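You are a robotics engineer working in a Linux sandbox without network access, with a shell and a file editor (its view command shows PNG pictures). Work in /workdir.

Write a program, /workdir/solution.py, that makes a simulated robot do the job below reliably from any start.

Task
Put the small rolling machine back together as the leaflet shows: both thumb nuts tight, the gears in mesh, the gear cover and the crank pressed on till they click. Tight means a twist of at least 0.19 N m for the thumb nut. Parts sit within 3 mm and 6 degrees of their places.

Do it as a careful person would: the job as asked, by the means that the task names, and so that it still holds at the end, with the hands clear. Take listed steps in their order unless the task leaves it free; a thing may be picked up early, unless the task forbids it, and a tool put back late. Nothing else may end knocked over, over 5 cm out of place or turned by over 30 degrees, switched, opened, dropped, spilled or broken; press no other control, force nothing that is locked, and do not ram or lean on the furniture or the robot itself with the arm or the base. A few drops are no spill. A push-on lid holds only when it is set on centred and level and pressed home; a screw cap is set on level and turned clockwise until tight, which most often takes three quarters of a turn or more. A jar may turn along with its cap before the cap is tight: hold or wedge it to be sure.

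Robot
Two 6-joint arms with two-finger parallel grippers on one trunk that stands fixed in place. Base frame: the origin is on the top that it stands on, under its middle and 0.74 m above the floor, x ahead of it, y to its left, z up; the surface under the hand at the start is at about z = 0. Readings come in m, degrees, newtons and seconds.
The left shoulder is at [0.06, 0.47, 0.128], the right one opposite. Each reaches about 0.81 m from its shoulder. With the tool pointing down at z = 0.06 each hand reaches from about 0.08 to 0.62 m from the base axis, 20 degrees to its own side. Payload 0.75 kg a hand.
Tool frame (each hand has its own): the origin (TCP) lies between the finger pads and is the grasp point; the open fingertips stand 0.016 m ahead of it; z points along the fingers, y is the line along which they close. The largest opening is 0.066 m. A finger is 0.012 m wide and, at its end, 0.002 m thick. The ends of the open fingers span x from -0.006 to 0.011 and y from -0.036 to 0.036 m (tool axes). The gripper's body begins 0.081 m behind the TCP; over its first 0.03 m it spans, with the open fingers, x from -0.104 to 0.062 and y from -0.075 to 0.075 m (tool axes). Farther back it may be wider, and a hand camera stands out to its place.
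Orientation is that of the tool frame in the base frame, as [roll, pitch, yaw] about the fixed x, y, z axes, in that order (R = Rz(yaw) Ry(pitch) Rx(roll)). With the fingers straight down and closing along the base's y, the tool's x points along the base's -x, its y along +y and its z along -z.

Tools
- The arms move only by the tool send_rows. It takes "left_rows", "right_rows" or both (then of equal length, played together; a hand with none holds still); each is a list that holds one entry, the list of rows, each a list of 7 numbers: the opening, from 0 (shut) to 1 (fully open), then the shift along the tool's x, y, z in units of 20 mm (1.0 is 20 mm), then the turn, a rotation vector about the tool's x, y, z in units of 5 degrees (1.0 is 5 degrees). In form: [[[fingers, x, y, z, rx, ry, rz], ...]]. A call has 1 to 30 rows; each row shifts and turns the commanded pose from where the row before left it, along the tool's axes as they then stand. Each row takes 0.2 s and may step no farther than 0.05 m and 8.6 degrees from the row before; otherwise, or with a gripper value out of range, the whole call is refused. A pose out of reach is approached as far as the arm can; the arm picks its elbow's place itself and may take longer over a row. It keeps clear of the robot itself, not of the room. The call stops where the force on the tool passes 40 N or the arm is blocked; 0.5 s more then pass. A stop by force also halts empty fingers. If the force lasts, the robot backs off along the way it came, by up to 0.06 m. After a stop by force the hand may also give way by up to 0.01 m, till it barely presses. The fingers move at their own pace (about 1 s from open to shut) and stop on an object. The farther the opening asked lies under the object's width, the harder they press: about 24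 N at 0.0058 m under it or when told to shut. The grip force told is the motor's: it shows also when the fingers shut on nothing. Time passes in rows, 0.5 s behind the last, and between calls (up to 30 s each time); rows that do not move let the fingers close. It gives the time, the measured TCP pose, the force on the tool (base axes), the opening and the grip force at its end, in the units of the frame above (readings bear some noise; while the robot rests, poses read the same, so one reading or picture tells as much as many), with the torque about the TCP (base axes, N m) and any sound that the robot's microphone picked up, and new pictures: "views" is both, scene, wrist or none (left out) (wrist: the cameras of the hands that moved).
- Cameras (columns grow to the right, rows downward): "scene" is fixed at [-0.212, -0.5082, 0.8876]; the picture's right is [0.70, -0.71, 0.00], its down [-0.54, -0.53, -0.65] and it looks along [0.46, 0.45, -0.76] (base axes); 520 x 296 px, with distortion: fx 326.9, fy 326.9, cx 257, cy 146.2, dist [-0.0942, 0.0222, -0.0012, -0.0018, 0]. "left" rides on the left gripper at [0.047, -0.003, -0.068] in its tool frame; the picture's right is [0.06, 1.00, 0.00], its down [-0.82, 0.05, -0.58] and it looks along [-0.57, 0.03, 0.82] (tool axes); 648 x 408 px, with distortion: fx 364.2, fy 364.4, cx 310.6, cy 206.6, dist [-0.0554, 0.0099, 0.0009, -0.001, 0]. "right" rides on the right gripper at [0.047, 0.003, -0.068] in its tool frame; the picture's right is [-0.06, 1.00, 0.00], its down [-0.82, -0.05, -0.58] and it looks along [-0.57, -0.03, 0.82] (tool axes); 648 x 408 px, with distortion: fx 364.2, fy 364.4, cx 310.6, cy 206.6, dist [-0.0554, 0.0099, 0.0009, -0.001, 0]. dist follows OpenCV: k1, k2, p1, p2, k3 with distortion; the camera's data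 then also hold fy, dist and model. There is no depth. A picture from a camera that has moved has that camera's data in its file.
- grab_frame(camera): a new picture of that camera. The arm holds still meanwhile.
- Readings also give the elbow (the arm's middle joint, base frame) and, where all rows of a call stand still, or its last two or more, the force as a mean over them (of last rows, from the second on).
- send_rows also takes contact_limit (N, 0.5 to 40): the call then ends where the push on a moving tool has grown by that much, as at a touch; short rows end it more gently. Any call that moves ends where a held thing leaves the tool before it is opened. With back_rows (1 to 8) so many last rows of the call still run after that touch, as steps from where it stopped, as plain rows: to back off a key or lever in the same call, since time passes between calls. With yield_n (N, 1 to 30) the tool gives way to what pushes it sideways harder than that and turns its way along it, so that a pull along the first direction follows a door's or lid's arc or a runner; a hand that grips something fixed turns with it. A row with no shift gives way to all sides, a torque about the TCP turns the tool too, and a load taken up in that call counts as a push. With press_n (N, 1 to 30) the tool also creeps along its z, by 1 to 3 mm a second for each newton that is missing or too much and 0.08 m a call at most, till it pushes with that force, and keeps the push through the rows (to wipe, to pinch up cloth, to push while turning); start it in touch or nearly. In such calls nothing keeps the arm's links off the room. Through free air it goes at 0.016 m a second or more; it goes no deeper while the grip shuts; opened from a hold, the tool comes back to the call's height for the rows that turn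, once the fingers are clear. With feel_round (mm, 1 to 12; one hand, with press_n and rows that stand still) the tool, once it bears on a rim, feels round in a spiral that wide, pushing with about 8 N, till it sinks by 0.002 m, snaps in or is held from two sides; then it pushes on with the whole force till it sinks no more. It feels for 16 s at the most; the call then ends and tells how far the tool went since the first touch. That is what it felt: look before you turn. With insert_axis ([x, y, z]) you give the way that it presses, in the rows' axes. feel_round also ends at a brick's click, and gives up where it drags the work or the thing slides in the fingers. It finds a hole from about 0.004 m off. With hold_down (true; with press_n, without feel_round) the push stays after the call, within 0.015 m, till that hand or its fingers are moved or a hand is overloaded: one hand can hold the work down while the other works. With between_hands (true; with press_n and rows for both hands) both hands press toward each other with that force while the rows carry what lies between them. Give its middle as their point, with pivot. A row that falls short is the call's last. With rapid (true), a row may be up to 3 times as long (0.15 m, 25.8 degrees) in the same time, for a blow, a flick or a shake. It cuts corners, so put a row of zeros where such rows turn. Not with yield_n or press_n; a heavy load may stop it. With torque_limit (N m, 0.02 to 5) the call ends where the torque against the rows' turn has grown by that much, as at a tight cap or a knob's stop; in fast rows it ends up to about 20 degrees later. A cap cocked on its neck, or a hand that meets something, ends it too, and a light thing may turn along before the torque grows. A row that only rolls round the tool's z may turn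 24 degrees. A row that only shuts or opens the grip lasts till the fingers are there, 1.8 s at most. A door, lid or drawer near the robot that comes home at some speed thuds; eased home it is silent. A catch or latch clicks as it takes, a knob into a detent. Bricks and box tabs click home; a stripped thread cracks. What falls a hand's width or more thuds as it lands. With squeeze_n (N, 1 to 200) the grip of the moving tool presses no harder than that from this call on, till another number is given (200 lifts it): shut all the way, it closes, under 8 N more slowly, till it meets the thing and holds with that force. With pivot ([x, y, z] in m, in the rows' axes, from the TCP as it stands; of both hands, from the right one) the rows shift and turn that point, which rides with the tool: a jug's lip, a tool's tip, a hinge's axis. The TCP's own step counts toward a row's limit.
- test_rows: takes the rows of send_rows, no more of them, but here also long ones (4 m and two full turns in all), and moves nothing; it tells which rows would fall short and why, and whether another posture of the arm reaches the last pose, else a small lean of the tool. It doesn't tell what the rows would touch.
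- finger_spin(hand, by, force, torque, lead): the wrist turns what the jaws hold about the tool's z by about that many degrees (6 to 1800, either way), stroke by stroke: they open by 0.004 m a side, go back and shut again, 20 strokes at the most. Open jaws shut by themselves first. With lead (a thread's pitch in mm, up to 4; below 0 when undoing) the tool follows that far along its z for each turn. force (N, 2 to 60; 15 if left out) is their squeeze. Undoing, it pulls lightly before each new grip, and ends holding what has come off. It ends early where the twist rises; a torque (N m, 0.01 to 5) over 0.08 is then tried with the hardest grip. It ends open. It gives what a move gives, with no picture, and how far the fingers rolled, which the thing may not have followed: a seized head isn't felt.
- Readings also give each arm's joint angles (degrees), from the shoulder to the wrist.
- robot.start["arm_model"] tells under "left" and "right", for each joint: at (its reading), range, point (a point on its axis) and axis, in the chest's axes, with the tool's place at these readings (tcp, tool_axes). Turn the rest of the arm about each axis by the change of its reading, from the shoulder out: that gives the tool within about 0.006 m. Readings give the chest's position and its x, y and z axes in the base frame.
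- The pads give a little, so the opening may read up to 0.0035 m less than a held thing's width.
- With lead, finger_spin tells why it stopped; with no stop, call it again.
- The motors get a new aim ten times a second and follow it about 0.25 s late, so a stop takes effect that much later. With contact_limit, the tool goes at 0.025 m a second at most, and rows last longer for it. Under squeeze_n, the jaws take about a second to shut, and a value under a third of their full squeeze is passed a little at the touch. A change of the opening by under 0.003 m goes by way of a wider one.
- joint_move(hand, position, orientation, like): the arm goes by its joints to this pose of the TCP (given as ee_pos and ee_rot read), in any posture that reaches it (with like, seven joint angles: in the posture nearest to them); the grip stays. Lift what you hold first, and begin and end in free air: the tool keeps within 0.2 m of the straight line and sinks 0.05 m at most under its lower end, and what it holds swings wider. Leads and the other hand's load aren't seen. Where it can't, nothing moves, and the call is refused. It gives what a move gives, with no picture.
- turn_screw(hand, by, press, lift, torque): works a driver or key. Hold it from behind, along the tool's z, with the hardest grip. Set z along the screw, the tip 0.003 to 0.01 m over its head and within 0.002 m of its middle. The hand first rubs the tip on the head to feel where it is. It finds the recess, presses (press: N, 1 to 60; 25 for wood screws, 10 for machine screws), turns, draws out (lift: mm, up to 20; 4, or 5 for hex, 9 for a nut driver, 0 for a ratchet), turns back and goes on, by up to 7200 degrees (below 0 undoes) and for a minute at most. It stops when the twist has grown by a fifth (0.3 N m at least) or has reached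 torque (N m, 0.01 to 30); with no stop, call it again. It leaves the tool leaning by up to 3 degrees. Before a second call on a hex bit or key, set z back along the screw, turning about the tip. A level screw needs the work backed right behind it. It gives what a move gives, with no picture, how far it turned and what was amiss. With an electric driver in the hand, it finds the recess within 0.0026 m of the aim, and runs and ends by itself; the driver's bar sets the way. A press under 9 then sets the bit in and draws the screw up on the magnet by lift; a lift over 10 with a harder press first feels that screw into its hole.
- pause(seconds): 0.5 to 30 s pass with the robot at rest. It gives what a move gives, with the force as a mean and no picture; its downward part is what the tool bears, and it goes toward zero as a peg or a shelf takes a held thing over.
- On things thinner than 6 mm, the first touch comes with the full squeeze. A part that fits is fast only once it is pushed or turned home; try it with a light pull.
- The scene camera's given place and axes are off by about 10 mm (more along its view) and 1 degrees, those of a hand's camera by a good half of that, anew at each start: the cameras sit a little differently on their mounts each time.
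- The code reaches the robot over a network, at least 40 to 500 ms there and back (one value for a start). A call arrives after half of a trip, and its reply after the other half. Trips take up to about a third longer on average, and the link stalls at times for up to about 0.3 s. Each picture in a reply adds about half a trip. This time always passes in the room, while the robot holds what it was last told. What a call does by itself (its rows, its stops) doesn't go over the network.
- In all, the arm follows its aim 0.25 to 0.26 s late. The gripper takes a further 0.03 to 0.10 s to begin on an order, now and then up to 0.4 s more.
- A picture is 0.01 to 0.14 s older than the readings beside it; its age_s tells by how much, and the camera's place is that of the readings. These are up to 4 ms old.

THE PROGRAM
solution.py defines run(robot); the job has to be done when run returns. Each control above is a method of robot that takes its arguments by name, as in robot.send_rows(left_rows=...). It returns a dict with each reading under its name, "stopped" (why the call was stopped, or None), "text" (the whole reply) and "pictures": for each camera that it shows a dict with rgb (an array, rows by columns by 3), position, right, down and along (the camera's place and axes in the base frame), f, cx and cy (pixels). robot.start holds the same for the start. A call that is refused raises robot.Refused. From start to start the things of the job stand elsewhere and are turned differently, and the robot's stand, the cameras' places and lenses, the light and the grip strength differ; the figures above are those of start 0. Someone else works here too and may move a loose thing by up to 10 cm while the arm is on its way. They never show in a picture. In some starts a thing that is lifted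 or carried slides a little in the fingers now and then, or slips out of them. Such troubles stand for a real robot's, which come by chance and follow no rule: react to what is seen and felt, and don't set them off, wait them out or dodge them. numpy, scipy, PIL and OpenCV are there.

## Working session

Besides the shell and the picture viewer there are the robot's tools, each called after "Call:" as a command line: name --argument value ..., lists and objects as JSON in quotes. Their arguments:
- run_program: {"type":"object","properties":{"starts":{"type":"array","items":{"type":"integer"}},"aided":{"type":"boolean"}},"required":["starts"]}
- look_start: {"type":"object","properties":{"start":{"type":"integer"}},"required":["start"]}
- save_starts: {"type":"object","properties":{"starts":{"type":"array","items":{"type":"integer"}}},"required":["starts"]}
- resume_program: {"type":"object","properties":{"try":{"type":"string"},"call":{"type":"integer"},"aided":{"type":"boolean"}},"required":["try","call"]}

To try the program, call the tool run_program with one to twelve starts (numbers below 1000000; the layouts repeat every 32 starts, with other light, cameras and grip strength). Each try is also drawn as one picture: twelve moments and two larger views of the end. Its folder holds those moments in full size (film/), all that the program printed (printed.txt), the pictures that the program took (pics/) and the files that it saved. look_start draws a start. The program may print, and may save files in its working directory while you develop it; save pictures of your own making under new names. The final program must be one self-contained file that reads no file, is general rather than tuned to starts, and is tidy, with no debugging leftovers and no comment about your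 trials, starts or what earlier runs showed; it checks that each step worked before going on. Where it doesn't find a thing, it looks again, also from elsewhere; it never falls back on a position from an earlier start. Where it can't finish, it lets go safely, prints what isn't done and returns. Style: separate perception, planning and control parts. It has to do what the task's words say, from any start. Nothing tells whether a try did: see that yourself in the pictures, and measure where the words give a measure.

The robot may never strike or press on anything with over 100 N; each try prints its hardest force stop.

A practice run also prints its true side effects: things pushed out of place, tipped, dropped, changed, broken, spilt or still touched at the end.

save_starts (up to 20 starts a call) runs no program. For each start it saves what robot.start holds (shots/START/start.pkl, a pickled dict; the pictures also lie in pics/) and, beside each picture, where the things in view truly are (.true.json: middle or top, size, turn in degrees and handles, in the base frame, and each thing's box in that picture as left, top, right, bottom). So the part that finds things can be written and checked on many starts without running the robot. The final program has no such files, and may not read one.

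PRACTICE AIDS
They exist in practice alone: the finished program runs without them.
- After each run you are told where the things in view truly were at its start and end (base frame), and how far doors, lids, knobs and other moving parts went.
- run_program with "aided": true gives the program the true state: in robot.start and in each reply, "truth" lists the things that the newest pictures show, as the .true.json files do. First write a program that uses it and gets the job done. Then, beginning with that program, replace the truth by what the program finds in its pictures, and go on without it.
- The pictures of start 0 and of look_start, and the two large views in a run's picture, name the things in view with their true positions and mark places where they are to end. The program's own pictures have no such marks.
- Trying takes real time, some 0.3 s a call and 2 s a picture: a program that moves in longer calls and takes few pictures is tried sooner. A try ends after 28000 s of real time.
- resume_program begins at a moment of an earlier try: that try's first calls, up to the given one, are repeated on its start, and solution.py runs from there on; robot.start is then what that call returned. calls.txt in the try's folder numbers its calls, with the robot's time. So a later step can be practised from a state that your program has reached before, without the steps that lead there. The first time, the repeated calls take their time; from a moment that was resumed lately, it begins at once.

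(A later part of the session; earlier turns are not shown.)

```bash
cd /workdir && cat tools/feas.py | cut -c1-220 | head -30; cat tools/t_fall.py | cut -c1-200 | head -30; python tools/fits.py 053_start33 2 1 0 147 148; sed -n '/^def hand_shape/,$p' src/b_shapes.py
```

```text
# offline: plan every step of the job from surveyed states: feas.py 037 [more prefixes]
exec(open('/workdir/tools/ld.py').read())
def first(d):
    f=sorted(glob.glob(d+'/state_*.gz'),key=lambda s:int(s.split('_')[-1][:-3]));return f[0] if f else None
def feas(path):
    job,n,tr=load(path);crew=job.crew;b=job.bench;f=job.fetcher;o=[];t0=time.time()
    if job.done or b.machine is None or b.rack is None: return 'no survey'
    for a in crew.arms: a.q=crew.parked(a)
    crew.active=None
    for step in STEPS:
        parts=[p for p in b.parts if p.shape is step.shape];goal=job.goal(step);tw=[job.goal(l) for l in STEPS[job.done+1:] if l.shape is step.shape]
        if not parts: o.append('?')
        else:
            try:
                c,arm,part,relay=f.choose(parts,goal,tw[0] if tw else None)
                if c==np.inf: raise Trouble
                c,g=f.planner(arm,part).plan(f.berth_of(part),relay or goal);t=arm.side[0].upper()+'%d'%round(np.arcsin(g.tool[2,0])/DEG)
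                if relay:
                    c2,g,arm=min(((*f.planner(a,part).plan(relay,goal),a) for a in crew.arms),key=lambda o:o[0]);t+='>%s%d'%(arm.side[0].upper(),round(np.arcsin(g.tool[2,0])/DEG));c=max(c,c2)
                fall=(place_options(crew.space(arm,part,hand=hand_on(g.pinch)),step.shape,g.tool,goal)[0][1]-goal.pose)[2,3]
                if fall>.001: t+='f%.0f'%(fall/MM)
                o.append(t+('(%.0f)'%c if c>3 else ''))
            except Trouble: o.append('XXX');part=parts[0]
            b.parts.remove(part)
        if step.shape is NUT:
            nut=Thing(NUT,goal.pose);pl=[(*plan_stroke(crew.space(a,hand=hand_shape(24,7)),nut.pose),a) for a in crew.arms];c,g,a=min(pl,key=lambda p:p[0])
            o.append('[XXX]' if g is None else '[%s%d/%d]'%(a.side[0],len(g),round(180-lean_of(g[0])/DEG)))
        job.done+=1;b.machine.shape=machine_shape(job.done)
    for side in (1,-1):
        c=[plan_nudge(crew.space(a,hand=hand_shape(0)),b.machine.pose,side)[0] for a in crew.arms];o.append('n%.1f'%min(c))
# offline: can fallen parts be brought to their places? t_fall.py seed n [shape filter]
exec(open('/workdir/tools/feas.py').read().split('if __name__')[0]);cv2.setNumThreads(1)
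STATES=[first(d) for d in sorted(glob.glob('/workdir/runs/04[068]*')) if first(d)]
CASES=[(k,i) for k in (0,2,4,6,7,9,11,13,14) for i in range(len(resting(STEPS[k].shape)))]
def case(seed):
    rng=np.random.default_rng(seed);k,i=CASES[seed%len(CASES)];path=STATES[rng.integers(len(STATES))]
    job,n,tr=load(path);crew=job.crew;b=job.bench;f=job.fetcher
    for a in crew.arms: a.q=crew.parked(a)
    crew.active=None;k+=int(k+1<15 and STEPS[k+1].shape.period==STEPS[k].shape.period and STEPS[k+1].gates[0]-STEPS[k].gates[0]<1 and k not in(6,13) and rng.random()<.5)
    for s in STEPS[:k+1]:
        home=[p for p in b.parts if p.shape is s.shape]
        if not home: return None
        b.parts.remove(home[0])
    job.done=k;b.machine.shape=machine_shape(k);step=STEPS[k];sh=step.shape
    if i>=len(resting(sh)): return None
    while 1:
        t=rng.random();p=(t*home[0].middle+(1-t)*b.machine.middle+rng.normal(size=3)*(.05 if is_tall(sh) else .04))*[1,1,0]
        part=Thing(sh,upright(p,rng.uniform(-4,4))@resting(sh)[i])
        if min(o.distance(part.skin).min() for o in b.things())>.001 and b.table.room([])(part.skin[None]).min()>.003: break
    b.parts.append(part);return job,step,part,i,path
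def trial(seed):
    c=case(seed)
    if c is None: return
    job,step,part,i,path=c;f=job.fetcher;b=job.bench;goal=job.goal(step);t0=time.time();o=[]
    head='%d %s %s rest%d at %s gap %.0f:'%(seed,path[14:25],step.shape.name,i,(part.middle[:2]/MM).round(),min(t.distance(part.skin).min() for t in b.things(part))/MM)
    for _ in range(5):
        cost,arm,relay=f.plan(part,goal)
        if cost==np.inf: o.append('XXX');break
        c,g=f.planner(arm,part).plan(f.berth_of(part),relay or goal);T=part.pose@g.symmetry@g.tool
        o.append('%s%.0f(%.0f)'%(arm.side[0].upper(),180-lean_of(T)/DEG,cost))
def hand_shape(gap, sweep=0):
    """The room that a hand takes with its fingers so many mm apart and opening by so many more, in the tool's frame."""
    shape = Shape("hand")
    slices = [(16, 12, -2, 9.5, 3.5), (12, 7, -4, 10.5, 5.5), (7, 0, -7, 12, 8.5), (0, -8, -10, 14, 11.5),
              (-8, -16, -13, 16, 15), (-16, -24, -16, 18, 18.5), (-24, -34, -20, 22, 23), (-34, -76, -27, 30, 27)]
    for front, back, x0, x1, thick in slices:
        inner, outer = gap / 2 + (16 - front) * 0.1, (gap + sweep) / 2 + thick
        for side in (-1, 1):
            shape.box((x1 - x0) / 2, (outer - inner) / 2, back, front, (x0 + x1) / 2, side * (outer + inner) / 2)
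    rail, camera, motor = (20, 77, -102, -73), (24, 14, -98, -64, 44), (62, 33, -138, -96, -46)
    return shape.box(*rail).box(34, 55, -102, -83, -4).box(*camera).box(*motor).cylinder(42, -225, -130)


def finger_shape(opening):
    """The outlines that the fingers show to their own camera, in the tool's frame."""
    shape = Shape("fingers", 1.2)
    for side in (1, -1):
        def at(x, y, z):
            return x, side * (y + opening / MM / 2), z
        shape.line(at(-1.2, 0, 16), at(6.5, 0, 16), -side, 1.0)
        shape.line(at(-1.2, 0, 16), at(-25.5, 6.7, -50.3), side, 2.2)
        shape.line(at(8.92, 2.13, 15), at(12.0, 8.87, -0.4), -side, 1.0)
    return shape
```

View /workdir/v/a.png

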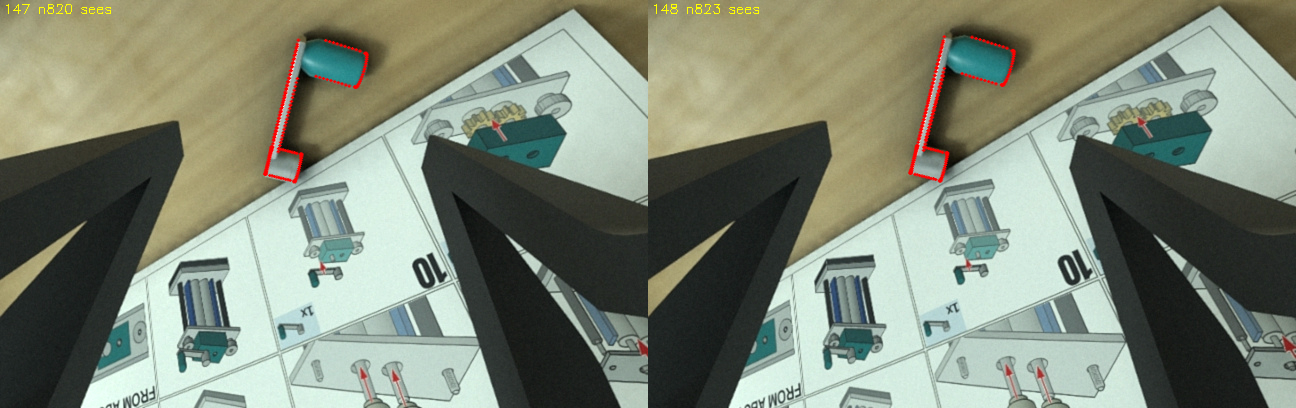

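```bash
cd /workdir && sed -n '30,60p' tools/t_fall.py | cut -c1-220; (timeout 550 python tools/t_fall.py 0 150 > /tmp/f0.txt 2>&1 & timeout 550 python tools/t_fall.py 150 150 > /tmp/f1.txt 2>&1; wait); cat /tmp/f0.txt /tmp/f1.txt | wc -l; grep -h XXX /tmp/f0.txt /tmp/f1.txt | cut -c1-130
```

```text
        o.append('%s%.0f(%.0f)'%(arm.side[0].upper(),180-lean_of(T)/DEG,cost))
        if not relay: break
        part.pose=relay.pose;o.append('>%.0f'%(lean_of(relay.pose)/DEG))
    else: o.append('XXX loop')
    print(head,' '.join(o),'%.0fs'%(time.time()-t0),flush=True)
if __name__=='__main__':
    for s in (range(*map(int,sys.argv[1].split(':'))) if ':' in sys.argv[1] else map(int,sys.argv[1:])): trial(s)
4
```

```bash
cd /workdir && (timeout 560 python tools/t_fall.py 0:130 > /tmp/f0.txt 2>&1 & timeout 560 python tools/t_fall.py 130:260 > /tmp/f1.txt 2>&1; wait); cat /tmp/f0.txt /tmp/f1.txt | wc -l; grep -h XXX /tmp/f0.txt /tmp/f1.txt | cut -c1-130
```

```text
110
3 048_start15 blue wiper rest1 at [115.  98.] gap 24: XXX 46s
4 046_start22 blue wiper rest2 at [233. 122.] gap 14: XXX 9s
14 040_start42 thumb nut rest2 at [ 182. -164.] gap 10: XXX 56s
17 046_start22 brass gear rest1 at [375.  80.] gap 7: XXX 26s
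20 048_start18 gear cover rest2 at [340. -11.] gap 14: XXX 14s
32 048_start18 side plate rest0 at [341. -22.] gap 5: XXX 5s
134 046_start23 nylon bush rest1 at [206.  54.] gap 30: XXX 21s
139 046_start15 thumb nut rest2 at [34. 92.] gap 29: XXX 43s
149 040_start45 crank rest2 at [246. 127.] gap 3: XXX 10s
158 046_start15 nylon bush rest0 at [42. 49.] gap 7: XXX 106s
160 040_start36 nylon bush rest2 at [204. 160.] gap 3: XXX 30s
179 048_start25 blue wiper rest2 at [235.  79.] gap 3: XXX 10s
184 040_start46 nylon bush rest1 at [113.  26.] gap 58: XXX 28s
```

```bash
cd /workdir && sed -n '/^class Thing/,/^def hand_shape/p' src/b_shapes.py; grep -n "def skin" -A22 src/b_shapes.py | head -30
```

```text
class Thing:
    shape: Shape
    pose: np.ndarray

    @property
    def middle(self):
        return apply(self.pose, self.shape.bounds.mean(0))

    @property
    def skin(self):
        return apply(self.pose, self.shape.skin)

    @property
    def heights(self):
        """Of its lowest and its highest point."""
        heights = apply(self.pose, self.shape.corners)[:, 2]
        return heights.min(), heights.max()

    def distance(self, points):
        return self.shape.distance(apply(inv(self.pose), np.atleast_2d(points)))

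    def hides(self, points, eye):
        return self.shape.hides(apply(inv(self.pose), points), apply(inv(self.pose), eye), 0.6 * MM)


@lru_cache(None)
def hand_shape(gap, sweep=0):
155:    def skin(self):
156-        """Points all over the solids."""
157-        def steps(a, b, pitch):
158-            return np.linspace(a, b, int((b - a) / pitch) + 2)
159-        points = []
160-        for low, high in self.boxes:
161-            pitch = max(6 * MM, norm(high - low) / 18)
162-            grid = np.array(list(itertools.product(*(steps(a, b, pitch) for a, b in zip(low, high)))))
163-            points.append(grid[np.any(np.isclose(grid, low) | np.isclose(grid, high), 1)])
164-        for x, r, z0, z1 in self.cylinders:
165-            pitch = max(6 * MM, r / 2)
166-            a, z = (v.ravel() for v in np.meshgrid(steps(0, 2 * np.pi, pitch / r)[1:], steps(z0, z1, pitch)))
167-            points += [np.c_[x + r * np.cos(a), r * np.sin(a), z], [[x, 0, z1]]]
168-        return np.vstack(points)
169-
170-
171-@dataclass(eq=False)
172-class Thing:
173-    shape: Shape
174-    pose: np.ndarray
175-
176-    @property
177-    def middle(self):
--
181:    def skin(self):
182-        return apply(self.pose, self.shape.skin)
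183-
184-    @property
185-    def heights(self):
186-        """Of its lowest and its highest point."""
```

```bash
cd /workdir; wc -l src/*.py; ls tools x
```

```text
   197 src/a_base.py
   220 src/b_shapes.py
   227 src/c_kit.py
   344 src/d_vision.py
   357 src/e_scan.py
    27 src/f_bench.py
   215 src/g_plan.py
   259 src/h_grasp.py
   191 src/i_arm.py
   279 src/j_crew.py
   185 src/k_fetch.py
   304 src/l_fit.py
   155 src/m_job.py
  2960 total
tools:
build.py
cal18.py
cal18b.py
col.py
core.py
crops.py
d1.py
d2.py
d3.py
feas.py
fell.py
fellv.py
fingers.py
fits.py
held.py
hmove.py
hous.py
kin.py
lay.py
layplot.py
ld.py
lint.py
mont.py
moved.py
nutturn.py
plot.py
sl.py
sm.py
sub.py
t_cal.py
t_crank.py
t_fall.py
t_free.py
t_insp.py
t_load.py
t_lost.py
t_lost2.py
t_r2.py
t_rough.py
t_scan.py
t_search.py
t_track.py
wip.py
xlib.py

x:
dev.py
drop.py
e1.py
e10.py
e11.py
e12.py
e13.py
e14.py
e15.py
e16.py
e17.py
e18.py
e2.py
e3.py
e4.py
e5.py
e6.py
e7.py
e8.py
e9.py
lab.py
pk.py
```

```bash
cd /workdir; cat src/k_fetch.py
```

```text
# ---------------------------------------------------------------------------
# Control: fetching parts
# ---------------------------------------------------------------------------

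class Fetcher:
    """Brings a part into the hand of an arm that can take it to its goal."""

    RELAY_COST = 1.5

    def __init__(self, crew):
        self.crew, self.bench = crew, crew.bench
        self.source, self.failed = None, {arm: [] for arm in crew.arms}

    def fetch(self, shape, goal, twins_goal):
        """Gives the arm that then holds the part."""
        doubts = 0
        for _ in range(14):
            if not any(part.shape is shape for part in self.bench.parts):
                self.find_again(shape, self.bench.machine.middle)
            parts = [part for part in self.bench.parts if part.shape is shape]
            cost, arm, part, relay = self.choose(parts, goal, twins_goal)
            if cost == np.inf:
                if doubts == 2:
                    raise Trouble("no arm can bring the %s to its place" % shape.name)
                doubts += 1
                for part in parts:
                    self.sight(self.crew.nearest(part.middle), part)
            elif self.sight(arm, part) and self.take(arm, part, relay or goal):
                if relay is None:
                    return arm
                self.put_down(arm, relay)
        raise Trouble("the %s could not be picked up" % shape.name)

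    def choose(self, parts, goal, twins_goal):
        """(cost, arm, part, relay) for the part that suits the goal best, with an eye to where its twin has to go."""
        plans = []
        for part in parts:
            cost, arm, relay = self.plan(part, goal)
            if twins_goal and is_tall(part.shape):
                cost += sum(min(self.plan(twin, twins_goal)[0], 50) for twin in parts if twin is not part)
            plans.append((cost, arm, part, relay))
        return min(plans, key=lambda plan: plan[0])

    def planner(self, arm, part):
        return GripPlanner(self.crew.space(arm, part), part.shape, self.failed[arm])

    def berth_of(self, part):
        """Where a part waits; it has to rise until it is off whatever goes through it."""
        points, lowest = self.bench.machine.skin, part.heights[0]
        through = points[part.distance(points * [1, 1, 0] + part.middle * Z) < 0, 2]
        return Berth(part.pose, max(through.max(initial=0) + 8 * MM - lowest, 36 * MM if part.shape is TUBE else 30 * MM))

    def plan(self, part, goal):
        """(cost, arm, relay): who takes the part, and where it is laid down for a new grip, if it must be."""
        arms, source = self.crew.arms, self.berth_of(part)
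        planners = [self.planner(arm, part) for arm in arms]
        plans = [(planner.plan(source, goal)[0], arm, None) for planner, arm in zip(planners, arms)]
        if min(plan[0] for plan in plans) > self.RELAY_COST + 1.5 + 3 * is_tall(part.shape):
            cost, giver, relay = plan_relay(planners, source, goal, self.bench.table.room(self.bench.things(part)))
            plans.append((cost + self.RELAY_COST, arms[giver], relay))
        say("plans", part.shape.name, ["%.1f" % plan[0] for plan in plans])  #dev
        return min(plans, key=lambda plan: plan[0])

    def sees(self, picture, part, spread):
        """Correct a part's pose by a picture; gives how well it shows the part there."""
        near = self.bench.near(part)
        fit = locate(picture, part.shape, part.pose, spread, near)
        seen = Thing(part.shape, fit.pose)
        if fit.count < 16 or not is_new(seen, [twin for twin in near if twin.shape is part.shape]) \
                or fit.support < 0.75 and not has_its_tint(picture, seen):
            return 0
        if part.shape in (BUSH, NUT, GEAR, WIPER) and part.heights[0] < 3 * MM and part.heights[1] < 0.04:
            # The width of so small a thing tells less of its distance than the table does.
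            sight = seen.middle - picture.pose[:3, 3]
            fit.pose[:3, 3] += 0.65 * (part.middle - seen.middle)[2] * sight / sight[2]
        if fit.support > 0.5:
            part.pose = fit.pose
        return fit.support

    def sight(self, arm, part):
        """Look at a part from near by; if it is not there, search for it and tell so."""
        shape, pictures, stands = part.shape, [], lean_of(part.pose) < 10 * DEG
        target = apply(part.pose, [0, 0, shape.bounds[1, 2] - 5 * MM]) if stands else part.middle
        farther = 0.03 * (shape is PLATE) if stands else 0.7 * shape.size
        arm.set_fingers(FULL_OPENING)
        for distance, bearing, across in ((0.15, 0, 5), (0.2, 1, 9), (0.2, -1, 9)):
            picture = self.crew.look(arm, target, distance + farther, bearing + len(self.failed[arm]), 0.4, self.bench.near(part))
            if picture:
                spread = rest_spread(shape, part.pose, across, 1.5, 1.5 if is_tall(shape) and stands else 0.3, 0.8 * across)
                if self.sees(picture, part, spread) > 0.5:
                    return True
                pictures.append(picture)
        if pictures:
            say("MISSING", shape.name)  #dev
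            self.bench.parts.remove(part)
            self.find_again(shape, part.middle, pictures)
        return not pictures

    def take(self, arm, part, goal):
        """Pick a part up; tells whether the arm then holds it."""
        self.source = self.berth_of(part)
        _, grip = self.planner(arm, part).plan(self.source, goal)
        if grip is None:
            return False
        part.pose = part.pose @ grip.symmetry
        if not self.close_on(arm, part, grip):
            self.failed[arm].append(part.pose @ grip.tool)
            return False
        T = part.pose @ grip.tool
        astray = untwist(inv(arm.tool) @ T) * [1, 0, 1, 0, 1, part.shape is CRANK]
        arm.load, arm.pinch = Thing(part.shape, twist(astray) @ inv(grip.tool)), grip.pinch
        self.bench.parts.remove(part)
        arm.move(pose(p=self.source.rise * way_up(T)) @ arm.tool)
        arm.see_load(arm.picture(), fresh=True)
        return True

    def close_on(self, arm, part, grip):
        """Go to a grip and shut the fingers; tells whether the part is between them."""
        shape, width, T = part.shape, grip.pinch.width * MM, part.pose @ grip.tool
        above = pose(p=max(clearing(part, T), 0.025) * way_up(T))
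        arm.set_fingers(width + SPARE)
        if not self.crew.gets_to(arm, above @ T):
            return False
        if self.sees(arm.picture(), part, rest_spread(shape, part.pose, 1.4, 0.8, 0.3)) < (0.5 if attitude_cost(T) < 0.6 else 0.2):
            return False
        T = part.pose @ over_ground(grip.tool, part)
        if self.reach(arm, T):
            arm.set_fingers(0)
        say("pick", arm.side, shape.name, "tilt %.0f" % (np.arcsin(T[2, 0]) / DEG), "lean %.0f" % (lean_of(part.pose) / DEG), six(inv(T) @ arm.tool), "open", arm.opening, arm.reply[arm.side + "_grasp_force"], arm.force)  #dev
        if not -3.5 * MM < arm.opening - width < 2.5 * MM:
            arm.set_fingers(width + SPARE)
            arm.move(above @ T)
            arm.aim_known = False
            return False
        return True

    @staticmethod
    def reach(arm, T):
        """Lower the open fingers to a pose, or to the ground just before it; tells whether they got there."""
        near = pose(p=6 * MM * way_up(T)) @ T
        stopped = arm.move(near)
        arm.settle(near, 2 * MM, 2 * MM, DEG, PAD, 2)
        drift = arm.drift
        stopped = stopped or arm.move(T)
        arm.settle(T, 1.1 * MM, 0.9 * MM, 0.8 * DEG, PAD)
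        short = (apply(arm.tool, PAD) - apply(T, PAD))[2]
        if arm.bears and short < 3.5 * MM:
            say("NOTE ground", short / MM, arm.force)  #dev
            T, arm.drift = shift(z=short + 1.8 * MM) @ T, drift
            arm.move(T, free=False)
            arm.settle(T, 1.1 * MM, 0.9 * MM, 0.8 * DEG, PAD, 2)
        return not stopped and norm(apply(arm.tool, PAD) - apply(T, PAD)) < 3.5 * MM

    def put_down(self, arm, berth):
        """Set the load on a berth, or else on the table wherever that can be done, and enter it as a part that waits."""
        shape, space = arm.load.shape, self.crew.space(arm, hand=hand_on(arm.pinch))
        room = self.bench.table.room(self.bench.things())
        rests = resting(shape)[::-1 if is_tall(shape) and shape is not TUBE else 1]
        others = (other for rest in rests for berths in table_berths(room, shape, rest, lambda T: softness(arm.chain, T))
                  for other in berths)
        for berth in itertools.chain([berth], others):
            for _, place in place_options(space, shape, inv(arm.load.pose), berth)[:1]:
                return self.set_on(arm, place, berth.rise)
        raise Trouble("there is no place for the %s" % shape.name)

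    def set_on(self, arm, place, rise):
        self.crew.go(arm, arm.joints_for(shift(z=rise) @ place @ inv(arm.load.pose)))
        arm.see_load(arm.picture())
        T = place @ inv(arm.load.pose)
        arm.move(shift(z=rise) @ T)
        arm.settle(shift(z=rise) @ T, point=arm.load.pose[:3, 3], up=3 * MM, tries=3)
        arm.move(shift(z=4 * MM) @ T)
        arm.settle(shift(z=4 * MM) @ T, MM, 1.5 * MM, point=arm.load.pose[:3, 3], tries=3)
        arm.move(shift(z=-MM) @ T, pace=0.003, free=False)
        part = settled(arm.let_go(), 10 * DEG)
        self.bench.parts.append(part)
        say("put", arm.side, part.shape.name, "tilt %.0f" % (np.arcsin(T[2, 0]) / DEG), "lean %.0f" % (lean_of(part.pose) / DEG), part.middle / MM)  #dev
        arm.move(shift(z=max(clearing(part, arm.tool), 0.025)) @ arm.tool)

    def find_again(self, shape, near, pictures=()):
        """Look for a part that has been moved or dropped, and enter it."""
        self.bench.parts.append(self.crew.look_for(shape, near, self.bench.things(), pictures))
        say("FOUND", shape.name, self.bench.parts[-1].middle / MM, "lean %.0f" % (lean_of(self.bench.parts[-1].pose) / DEG))  #dev
```

```bash
cd /workdir; cat src/h_grasp.py
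```

```text
# ---------------------------------------------------------------------------
# Planning: grips that suit both where a part waits and where it goes
# ---------------------------------------------------------------------------

PAD, EYE = np.array([[1, 0, 9], [47, 0, -68]]) * MM
TIP_ENDS, TIP_ROOM = (np.array([[back, 0, 16], [9.5, 0, 16]]) * MM for back in (-2, -5))
TILTS = np.array([0] + [sign * tilt for tilt in (9, 18, 24, 30, 36, 42, 48, 54, *range(60, 180, 6)) for sign in (1, -1)]) * DEG
STEEPEST, STROKE_STEP, SPARE, RELEASE = 61 * DEG, 15 * DEG, 12 * MM, 9 * MM


@dataclass
class Grip:
    pinch: Pinch
    tool: np.ndarray         # in the part's frame
    symmetry: np.ndarray     # the turn of the waiting part's frame that this is meant for


def tool_on(pinch, turn, tilt, pad):
    return pose(rot(turn * DEG), pinch.middle * MM * Z) @ tool_frame((0, 0, 0), 0, tilt) @ shift(-pad * MM, 0, -PAD[2])


def raised(tool, up, least, ends=TIP_ENDS):
    """A tool moved up as far as it takes for its fingertips to be at a height."""
    return pose(p=up * max(0, least - (apply(tool, ends) @ up).min())) @ tool


def over_ground(tool, thing):
    """A grip on a thing, moved up so that the fingertips clear what the thing rests on."""
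    ground = thing.heights[0] * (thing.heights[0] > 16 * MM and thing.shape is not PLATE)
    return raised(tool, thing.pose[2, :3], ground + MM - thing.pose[2, 3])


def hand_on(pinch):
    """The room that a hand takes as it holds a part and lets go of it."""
    return hand_shape(pinch.width, RELEASE / MM)


def clearing(thing, tool):
    """How far a tool rises from a thing until it is clear of it."""
    return thing.heights[1] - apply(tool, TIP_ROOM)[:, 2].min() + 14 * MM


def way_up(tool):
    """The steepest way along which the fingers slide off what they hold."""
    return unit(Z - tool[2, 1] * tool[:3, 1])


def attitude_cost(tool):
    """A cost for a tool that does not point straight down, or does not close level."""
    tilt, slope = np.pi - lean_of(tool), np.pi / 2 - arc(abs(tool[2, 1]))
    return tilt + 3 * slope if tilt < STEEPEST and slope < 35 * DEG else np.inf


def blindness(shape, tool, tilt):
    """A cost for a grip in which a large part hides its place from the camera, or a wiper shows only its end."""
    end_on = shape is WIPER and shape.distance(apply(tool, [EYE]) * [1, 1, 0] + 0.05 * Z)[0] < 6 * MM
    return 8 * min(-tilt, 0.6) ** 2 * (tilt < 0 and (is_tall(shape) or shape is PLATE)) + 2 * end_on


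def column_cost(space, T, rise, wanted):
    """The cost of moving the tool up and down over a pose."""
    joints = [space.chain.joints_for(pose(p=h * way_up(T)) @ T) for h in (0, rise / 2, rise)]
    if any(q is None for q in joints) or np.abs(joints[0] - joints[-1]).max() > 70 * DEG:
        return np.inf
    least = np.inf
    for q in joints:
        least = min(least, space.gap(q, table=False))
        if least < 0.5 * MM:
            return np.inf
    return max(map(strain, joints)) + 3 * max(0, 1 - least / wanted) ** 2


def softness(chain, T):
    """A cost for fine work far out, where the arm gives way."""
    return (norm((T[:3, 3] - chain.shoulder)[:2]) / 0.52) ** 6


def place_options(space, shape, tool, goal):
    """(cost, pose) of a gripped part at its goal, in all its like-looking turns, the best first."""
    options = []
    for fall in goal.falls:
        for T in (shift(z=fall) @ goal.pose @ spin for spin in shape.spins):
            if attitude_cost(T @ tool) < np.inf and abs((T @ tool)[2, 1]) < 0.2:
                rise = max(goal.rise - fall, clearing(Thing(shape, T), T @ tool))
                options.append((column_cost(space, T @ tool, rise, 6 * MM) + fall / 0.02, T))
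        if any(cost < 3 for cost, _ in options):
            break
    return sorted((option for option in options if option[0] < np.inf), key=lambda option: option[0])


def passes(shape, pinch, tool, up):
    """Whether the hand gets down to a grip without meeting other portions of the part."""
    skin = apply(inv(tool), np.vstack([shape.skin - h * up for h in (0, 0.01, 0.025)]))
    return hand_shape(pinch.width + 4).distance(skin).min() > -0.5 * MM


class GripPlanner:
    """Finds the grips with which one arm can carry one part from berth to berth, unlike the tool poses that failed."""

    def __init__(self, space, shape, failed=()):
        self.shape, self.chain, self.failed, self.known = shape, space.chain, failed, {}
        self.spaces = {pinch: space.with_hand(hand_on(pinch)) for pinch in PINCHES[shape]}
        self.tools = [(pinch, tilt, tool_on(pinch, turn, tilt, pad)) for pinch in PINCHES[shape]
                      for turn in pinch.turns for tilt in TILTS for pad in pinch.pads]

    def drafts(self, source, goal):
        """(cost of the attitudes, pinch, tool, symmetries at the source) of the grips worth a closer look."""
        shape = self.shape
        for pinch, tilt, tool in self.tools:
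            end = min((goal.pose @ spin for spin in shape.spins[::len(shape.spins) // 2 or 1]),
                      key=lambda T: attitude_cost(T @ tool))
            if attitude_cost(end @ tool) == np.inf or abs((end @ tool)[2, 1]) > 0.2:
                continue
            starts = [(attitude_cost(source.pose @ turn @ tool), turn) for turn in shape.symmetries]
            least = min(cost for cost, _ in starts)
            if least < np.inf:
                tool = raised(tool, Z, pinch.tips * MM, TIP_ROOM) if lean_of(end) < 10 * DEG else tool
                cost = least + attitude_cost(end @ tool) + blindness(shape, tool, tilt) + 0.5 * PINCHES[shape].index(pinch)
                turns = [(start - least, turn) for start, turn in starts if start < least + 0.7]
                yield cost, pinch, over_ground(tool, Thing(shape, end)), turns

    def dislike(self, T):
        return sum(3 * np.exp(-norm(untwist(inv(other) @ T) / sigmas(30, 30, 30, 25, 25, 25)) ** 2) for other in self.failed)

    def cost_at(self, goal, pinch, tool):
        key = goal, pinch, tool.round(4).tobytes()
            self.known[key] = min([cost for cost, _ in place_options(self.spaces[pinch], self.shape, tool, goal)] + [np.inf])

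    def plan(self, source, goal, most=np.inf):
        """(cost, grip) of the best grip; the cost is endless if there is none for less than the most."""
        best, least = None, most
        reach = softness(self.chain, goal.pose) + 0.45 * softness(self.chain, source.pose)
        for fixed, pinch, draft, starts in sorted(self.drafts(source, goal), key=lambda draft: draft[0]):
            if reach + fixed > least:
                break
            options = []
            for extra, turn in starts:
                part = Thing(self.shape, source.pose @ turn)
                tool = over_ground(draft, part)
                rise = max(source.rise, clearing(part, part.pose @ tool))
                extra += self.dislike(part.pose @ tool) + column_cost(self.spaces[pinch], part.pose @ tool, rise, 10 * MM)
                options.append((extra, tool, turn))
            cost, tool, turn = min(options, key=lambda option: option[0])
            if reach + fixed + cost < least and passes(self.shape, pinch, tool, (source.pose @ turn)[2, :3]):
                cost += reach + fixed + self.cost_at(goal, pinch, tool)
                if cost < least:
                    best, least = Grip(pinch, tool, turn), cost
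        return (least, best) if best else (np.inf, None)


def table_berths(room, shape, rest, farness):
    """Berths on free table in which a part rests like this, at up to six places, the least far first."""
    spots = sheet_of(np.arange(0.11, 0.45, 0.02), np.arange(-0.26, 0.45, 0.02)).reshape(-1, 3)
    yaws = np.arange(0, 2 * np.pi if lean_of(rest) > DEG else shape.period or DEG, 30 * DEG)
    turned_rests = [upright((0, 0, 0), yaw) @ rest for yaw in yaws]
    gaps = np.array([room(spots[:, None] + apply(T, shape.skin[::2])).min(1) for T in turned_rests]).T
    costs = np.array([farness(pose(p=spot)) for spot in spots]) + 2 * np.maximum(0, 1 - gaps.max(1) / 0.04) ** 2
    for _ in range(6):
        k = costs.argmin()
        yield [Berth(pose(p=spots[k]) @ T) for T, gap in zip(turned_rests, gaps[k]) if gap > 10 * MM]
        costs[norm(spots - spots[k]) < 0.05] = np.inf


def plan_relay(planners, source, goal, room):
    """(cost, index of the planner, berth) for laying a part where, and as, it can be gripped better.

    A berth from which no grip leads to the goal will do if the part lies nearer to upright in it.
    """
    shape, best = planners[0].shape, (np.inf, 0, None)
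    angle, fallen, _ = nearest_rest(Thing(shape, source.pose))
    takers = sorted(planners, key=lambda planner: softness(planner.chain, goal.pose))

    def farness(T):
        return softness(takers[0].chain, T) + min(softness(planner.chain, T) + softness(planner.chain, source.pose)
                                                  for planner in planners)

    for index, rest in enumerate(resting(shape)[:max(fallen + 1, 2)]):
        wobble = {LONG_ROLLER: 6, SHORT_ROLLER: 6, WIPER: 5, TUBE: 1}.get(shape, 0) if index == 0 else 0.5
        if not any(planners[0].drafts(source, Berth(rest))):
            continue
        for tried, berths in enumerate(table_berths(room, shape, rest, farness)):
            if best[0] < wobble + 2.5 + 0.6 * tried + np.pi * (fallen > 0):
                break
            for berth in berths:
                onward = min(best[0] - wobble, 20 + 5 * index + farness(berth.pose) if index < fallen or angle > 5 * DEG else np.inf)
                for taker in takers:
                    onward = min(onward, taker.plan(berth, goal, onward)[0])
                for k, giver in enumerate(planners):
                    if wobble + onward < best[0]:
                        cost = wobble + onward + giver.plan(source, berth, best[0] - wobble - onward)[0]
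                        best = (cost, k, berth) if cost < best[0] else best
    return best


def plan_inspection(space, preview, machine, spread, point, hover):
    """Lookouts from which the camera sees the machine past the load, each with its height over the hover."""
    home, options, given = space.chain.joints_for(hover), [], []
    if home is None:
        raise Trouble("the machine is out of reach")
    offsets = [np.zeros(3)] + [r * np.array([np.cos(a), np.sin(a), 0])
                               for r in (0.03, 0.05, 0.08, 0.12, 0.17) for a in (np.arange(8) * np.pi / 4)]
    for rise, offset in itertools.product((0, 0.025, 0.055), offsets):
        T = pose(p=machine.pose[:3, :3] @ offset + rise * Z) @ hover
        q = space.chain.joints_for(T)
        if q is not None and np.abs(q - home).max() < 50 * DEG:
            doubt, count = doubt_left(preview(q), machine, spread, point, [Thing(space.load.shape, T @ space.load.pose)])
            cost = doubt / (0.25 * MM) + 3 * max(0, 1 - count / 90) + (norm(offset) + rise) / 0.08 + strain(q)
            options.append((cost + 2 * (space.load.shape is WIPER and abs(offset[1]) < 0.02), T, rise))
    for cost, T, rise in sorted(options, key=lambda option: option[0]):
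        if any(norm(T[:3, 3] - other) < 0.05 for other in given):
            continue
        joints = [space.chain.joints_for(blend(T, shift(z=rise) @ hover, t)) for t in np.arange(7) / 6]
        if all(q is not None and space.gap(q) > wanted * MM for q, wanted in zip(joints, (6, 2, 1, 0, 0, -0.5, -0.5))):
            say("inspection", (T - hover)[:3, 3] / MM @ machine.pose[:3, :3], "cost %.2f" % cost)  #dev
            given.append(T[:3, 3])
            yield T, rise
    yield hover, 0.0


def plan_stroke(space, nut):
    """(cost, grips) for the longest clockwise turn of a nut; the grips are in the nut's frame."""
    best = np.inf, None
    turns = -np.arange(24) * STROKE_STEP / DEG
    for tilt in TILTS[np.abs(TILTS) < 50 * DEG]:
        fixed = 3 * abs(tilt) + softness(space.chain, nut)
        if best[0] < fixed + 1:
            break
        grips = [raised(tool_on(PINCHES[NUT][0], turn * Z, tilt, 0), Z, 9.5 * MM, TIP_ROOM) for turn in turns]
        joints = [space.chain.joints_for(nut @ grip) for grip in grips]
        free = [q is not None and np.all(np.minimum(q - Chain.LOW, Chain.HIGH - q) > 2 * DEG)
                and space.gap(q) > 2.5 * MM for q in joints]
        for first in np.flatnonzero(free):
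            run = [first]
            while len(run) < 23 and free[(run[-1] + 1) % 24] \
                    and np.abs(joints[(run[-1] + 1) % 24] - joints[run[-1]]).max() < 45 * DEG:
                run.append((run[-1] + 1) % 24)
            cost = fixed + 20 / max(len(run) - 1, 0.01)
            if len(run) > 4 and cost < best[0] and column_cost(space, nut @ grips[first], 0.035, 6 * MM) < np.inf:
                best = cost, [grips[k] for k in run]
    return best


def plan_nudge(space, machine, side):
    """(cost, poses) on which shut fingertips reach in beside a wiper that leans outward and push it upright."""
    best = np.inf, None
    for yaw, tilt, height in itertools.product((90, -90, 75, -75, 105, -105), (35, -35, 45, -45, 60, -60, 75, -75), (80, 62)):
        face = np.sign(yaw * tilt)
        T = tool_frame((0, 0, 0), yaw * DEG, tilt * DEG) @ shift(-(8.7 if tilt > 0 else -1.2) * MM, 0, -16 * MM)
        poses = [machine @ pose(p=np.array([side * (SLOT_X + x), face * y, height]) * MM) @ T
                 for x, y in ((12, 55), (12, 6), (4.3, 6))]
        joints = [space.chain.joints_for(T) for T in poses]
        if all(q is not None and space.gap(q) > gap * MM for q, gap in zip(joints, (10, 1, -4))):
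            cost = max(map(strain, joints)) + softness(space.chain, machine) + (abs(tilt) + abs(abs(yaw) - 90) * 3 - height) / 90
            best = min(best, (cost, poses), key=lambda option: option[0])
    return best
```

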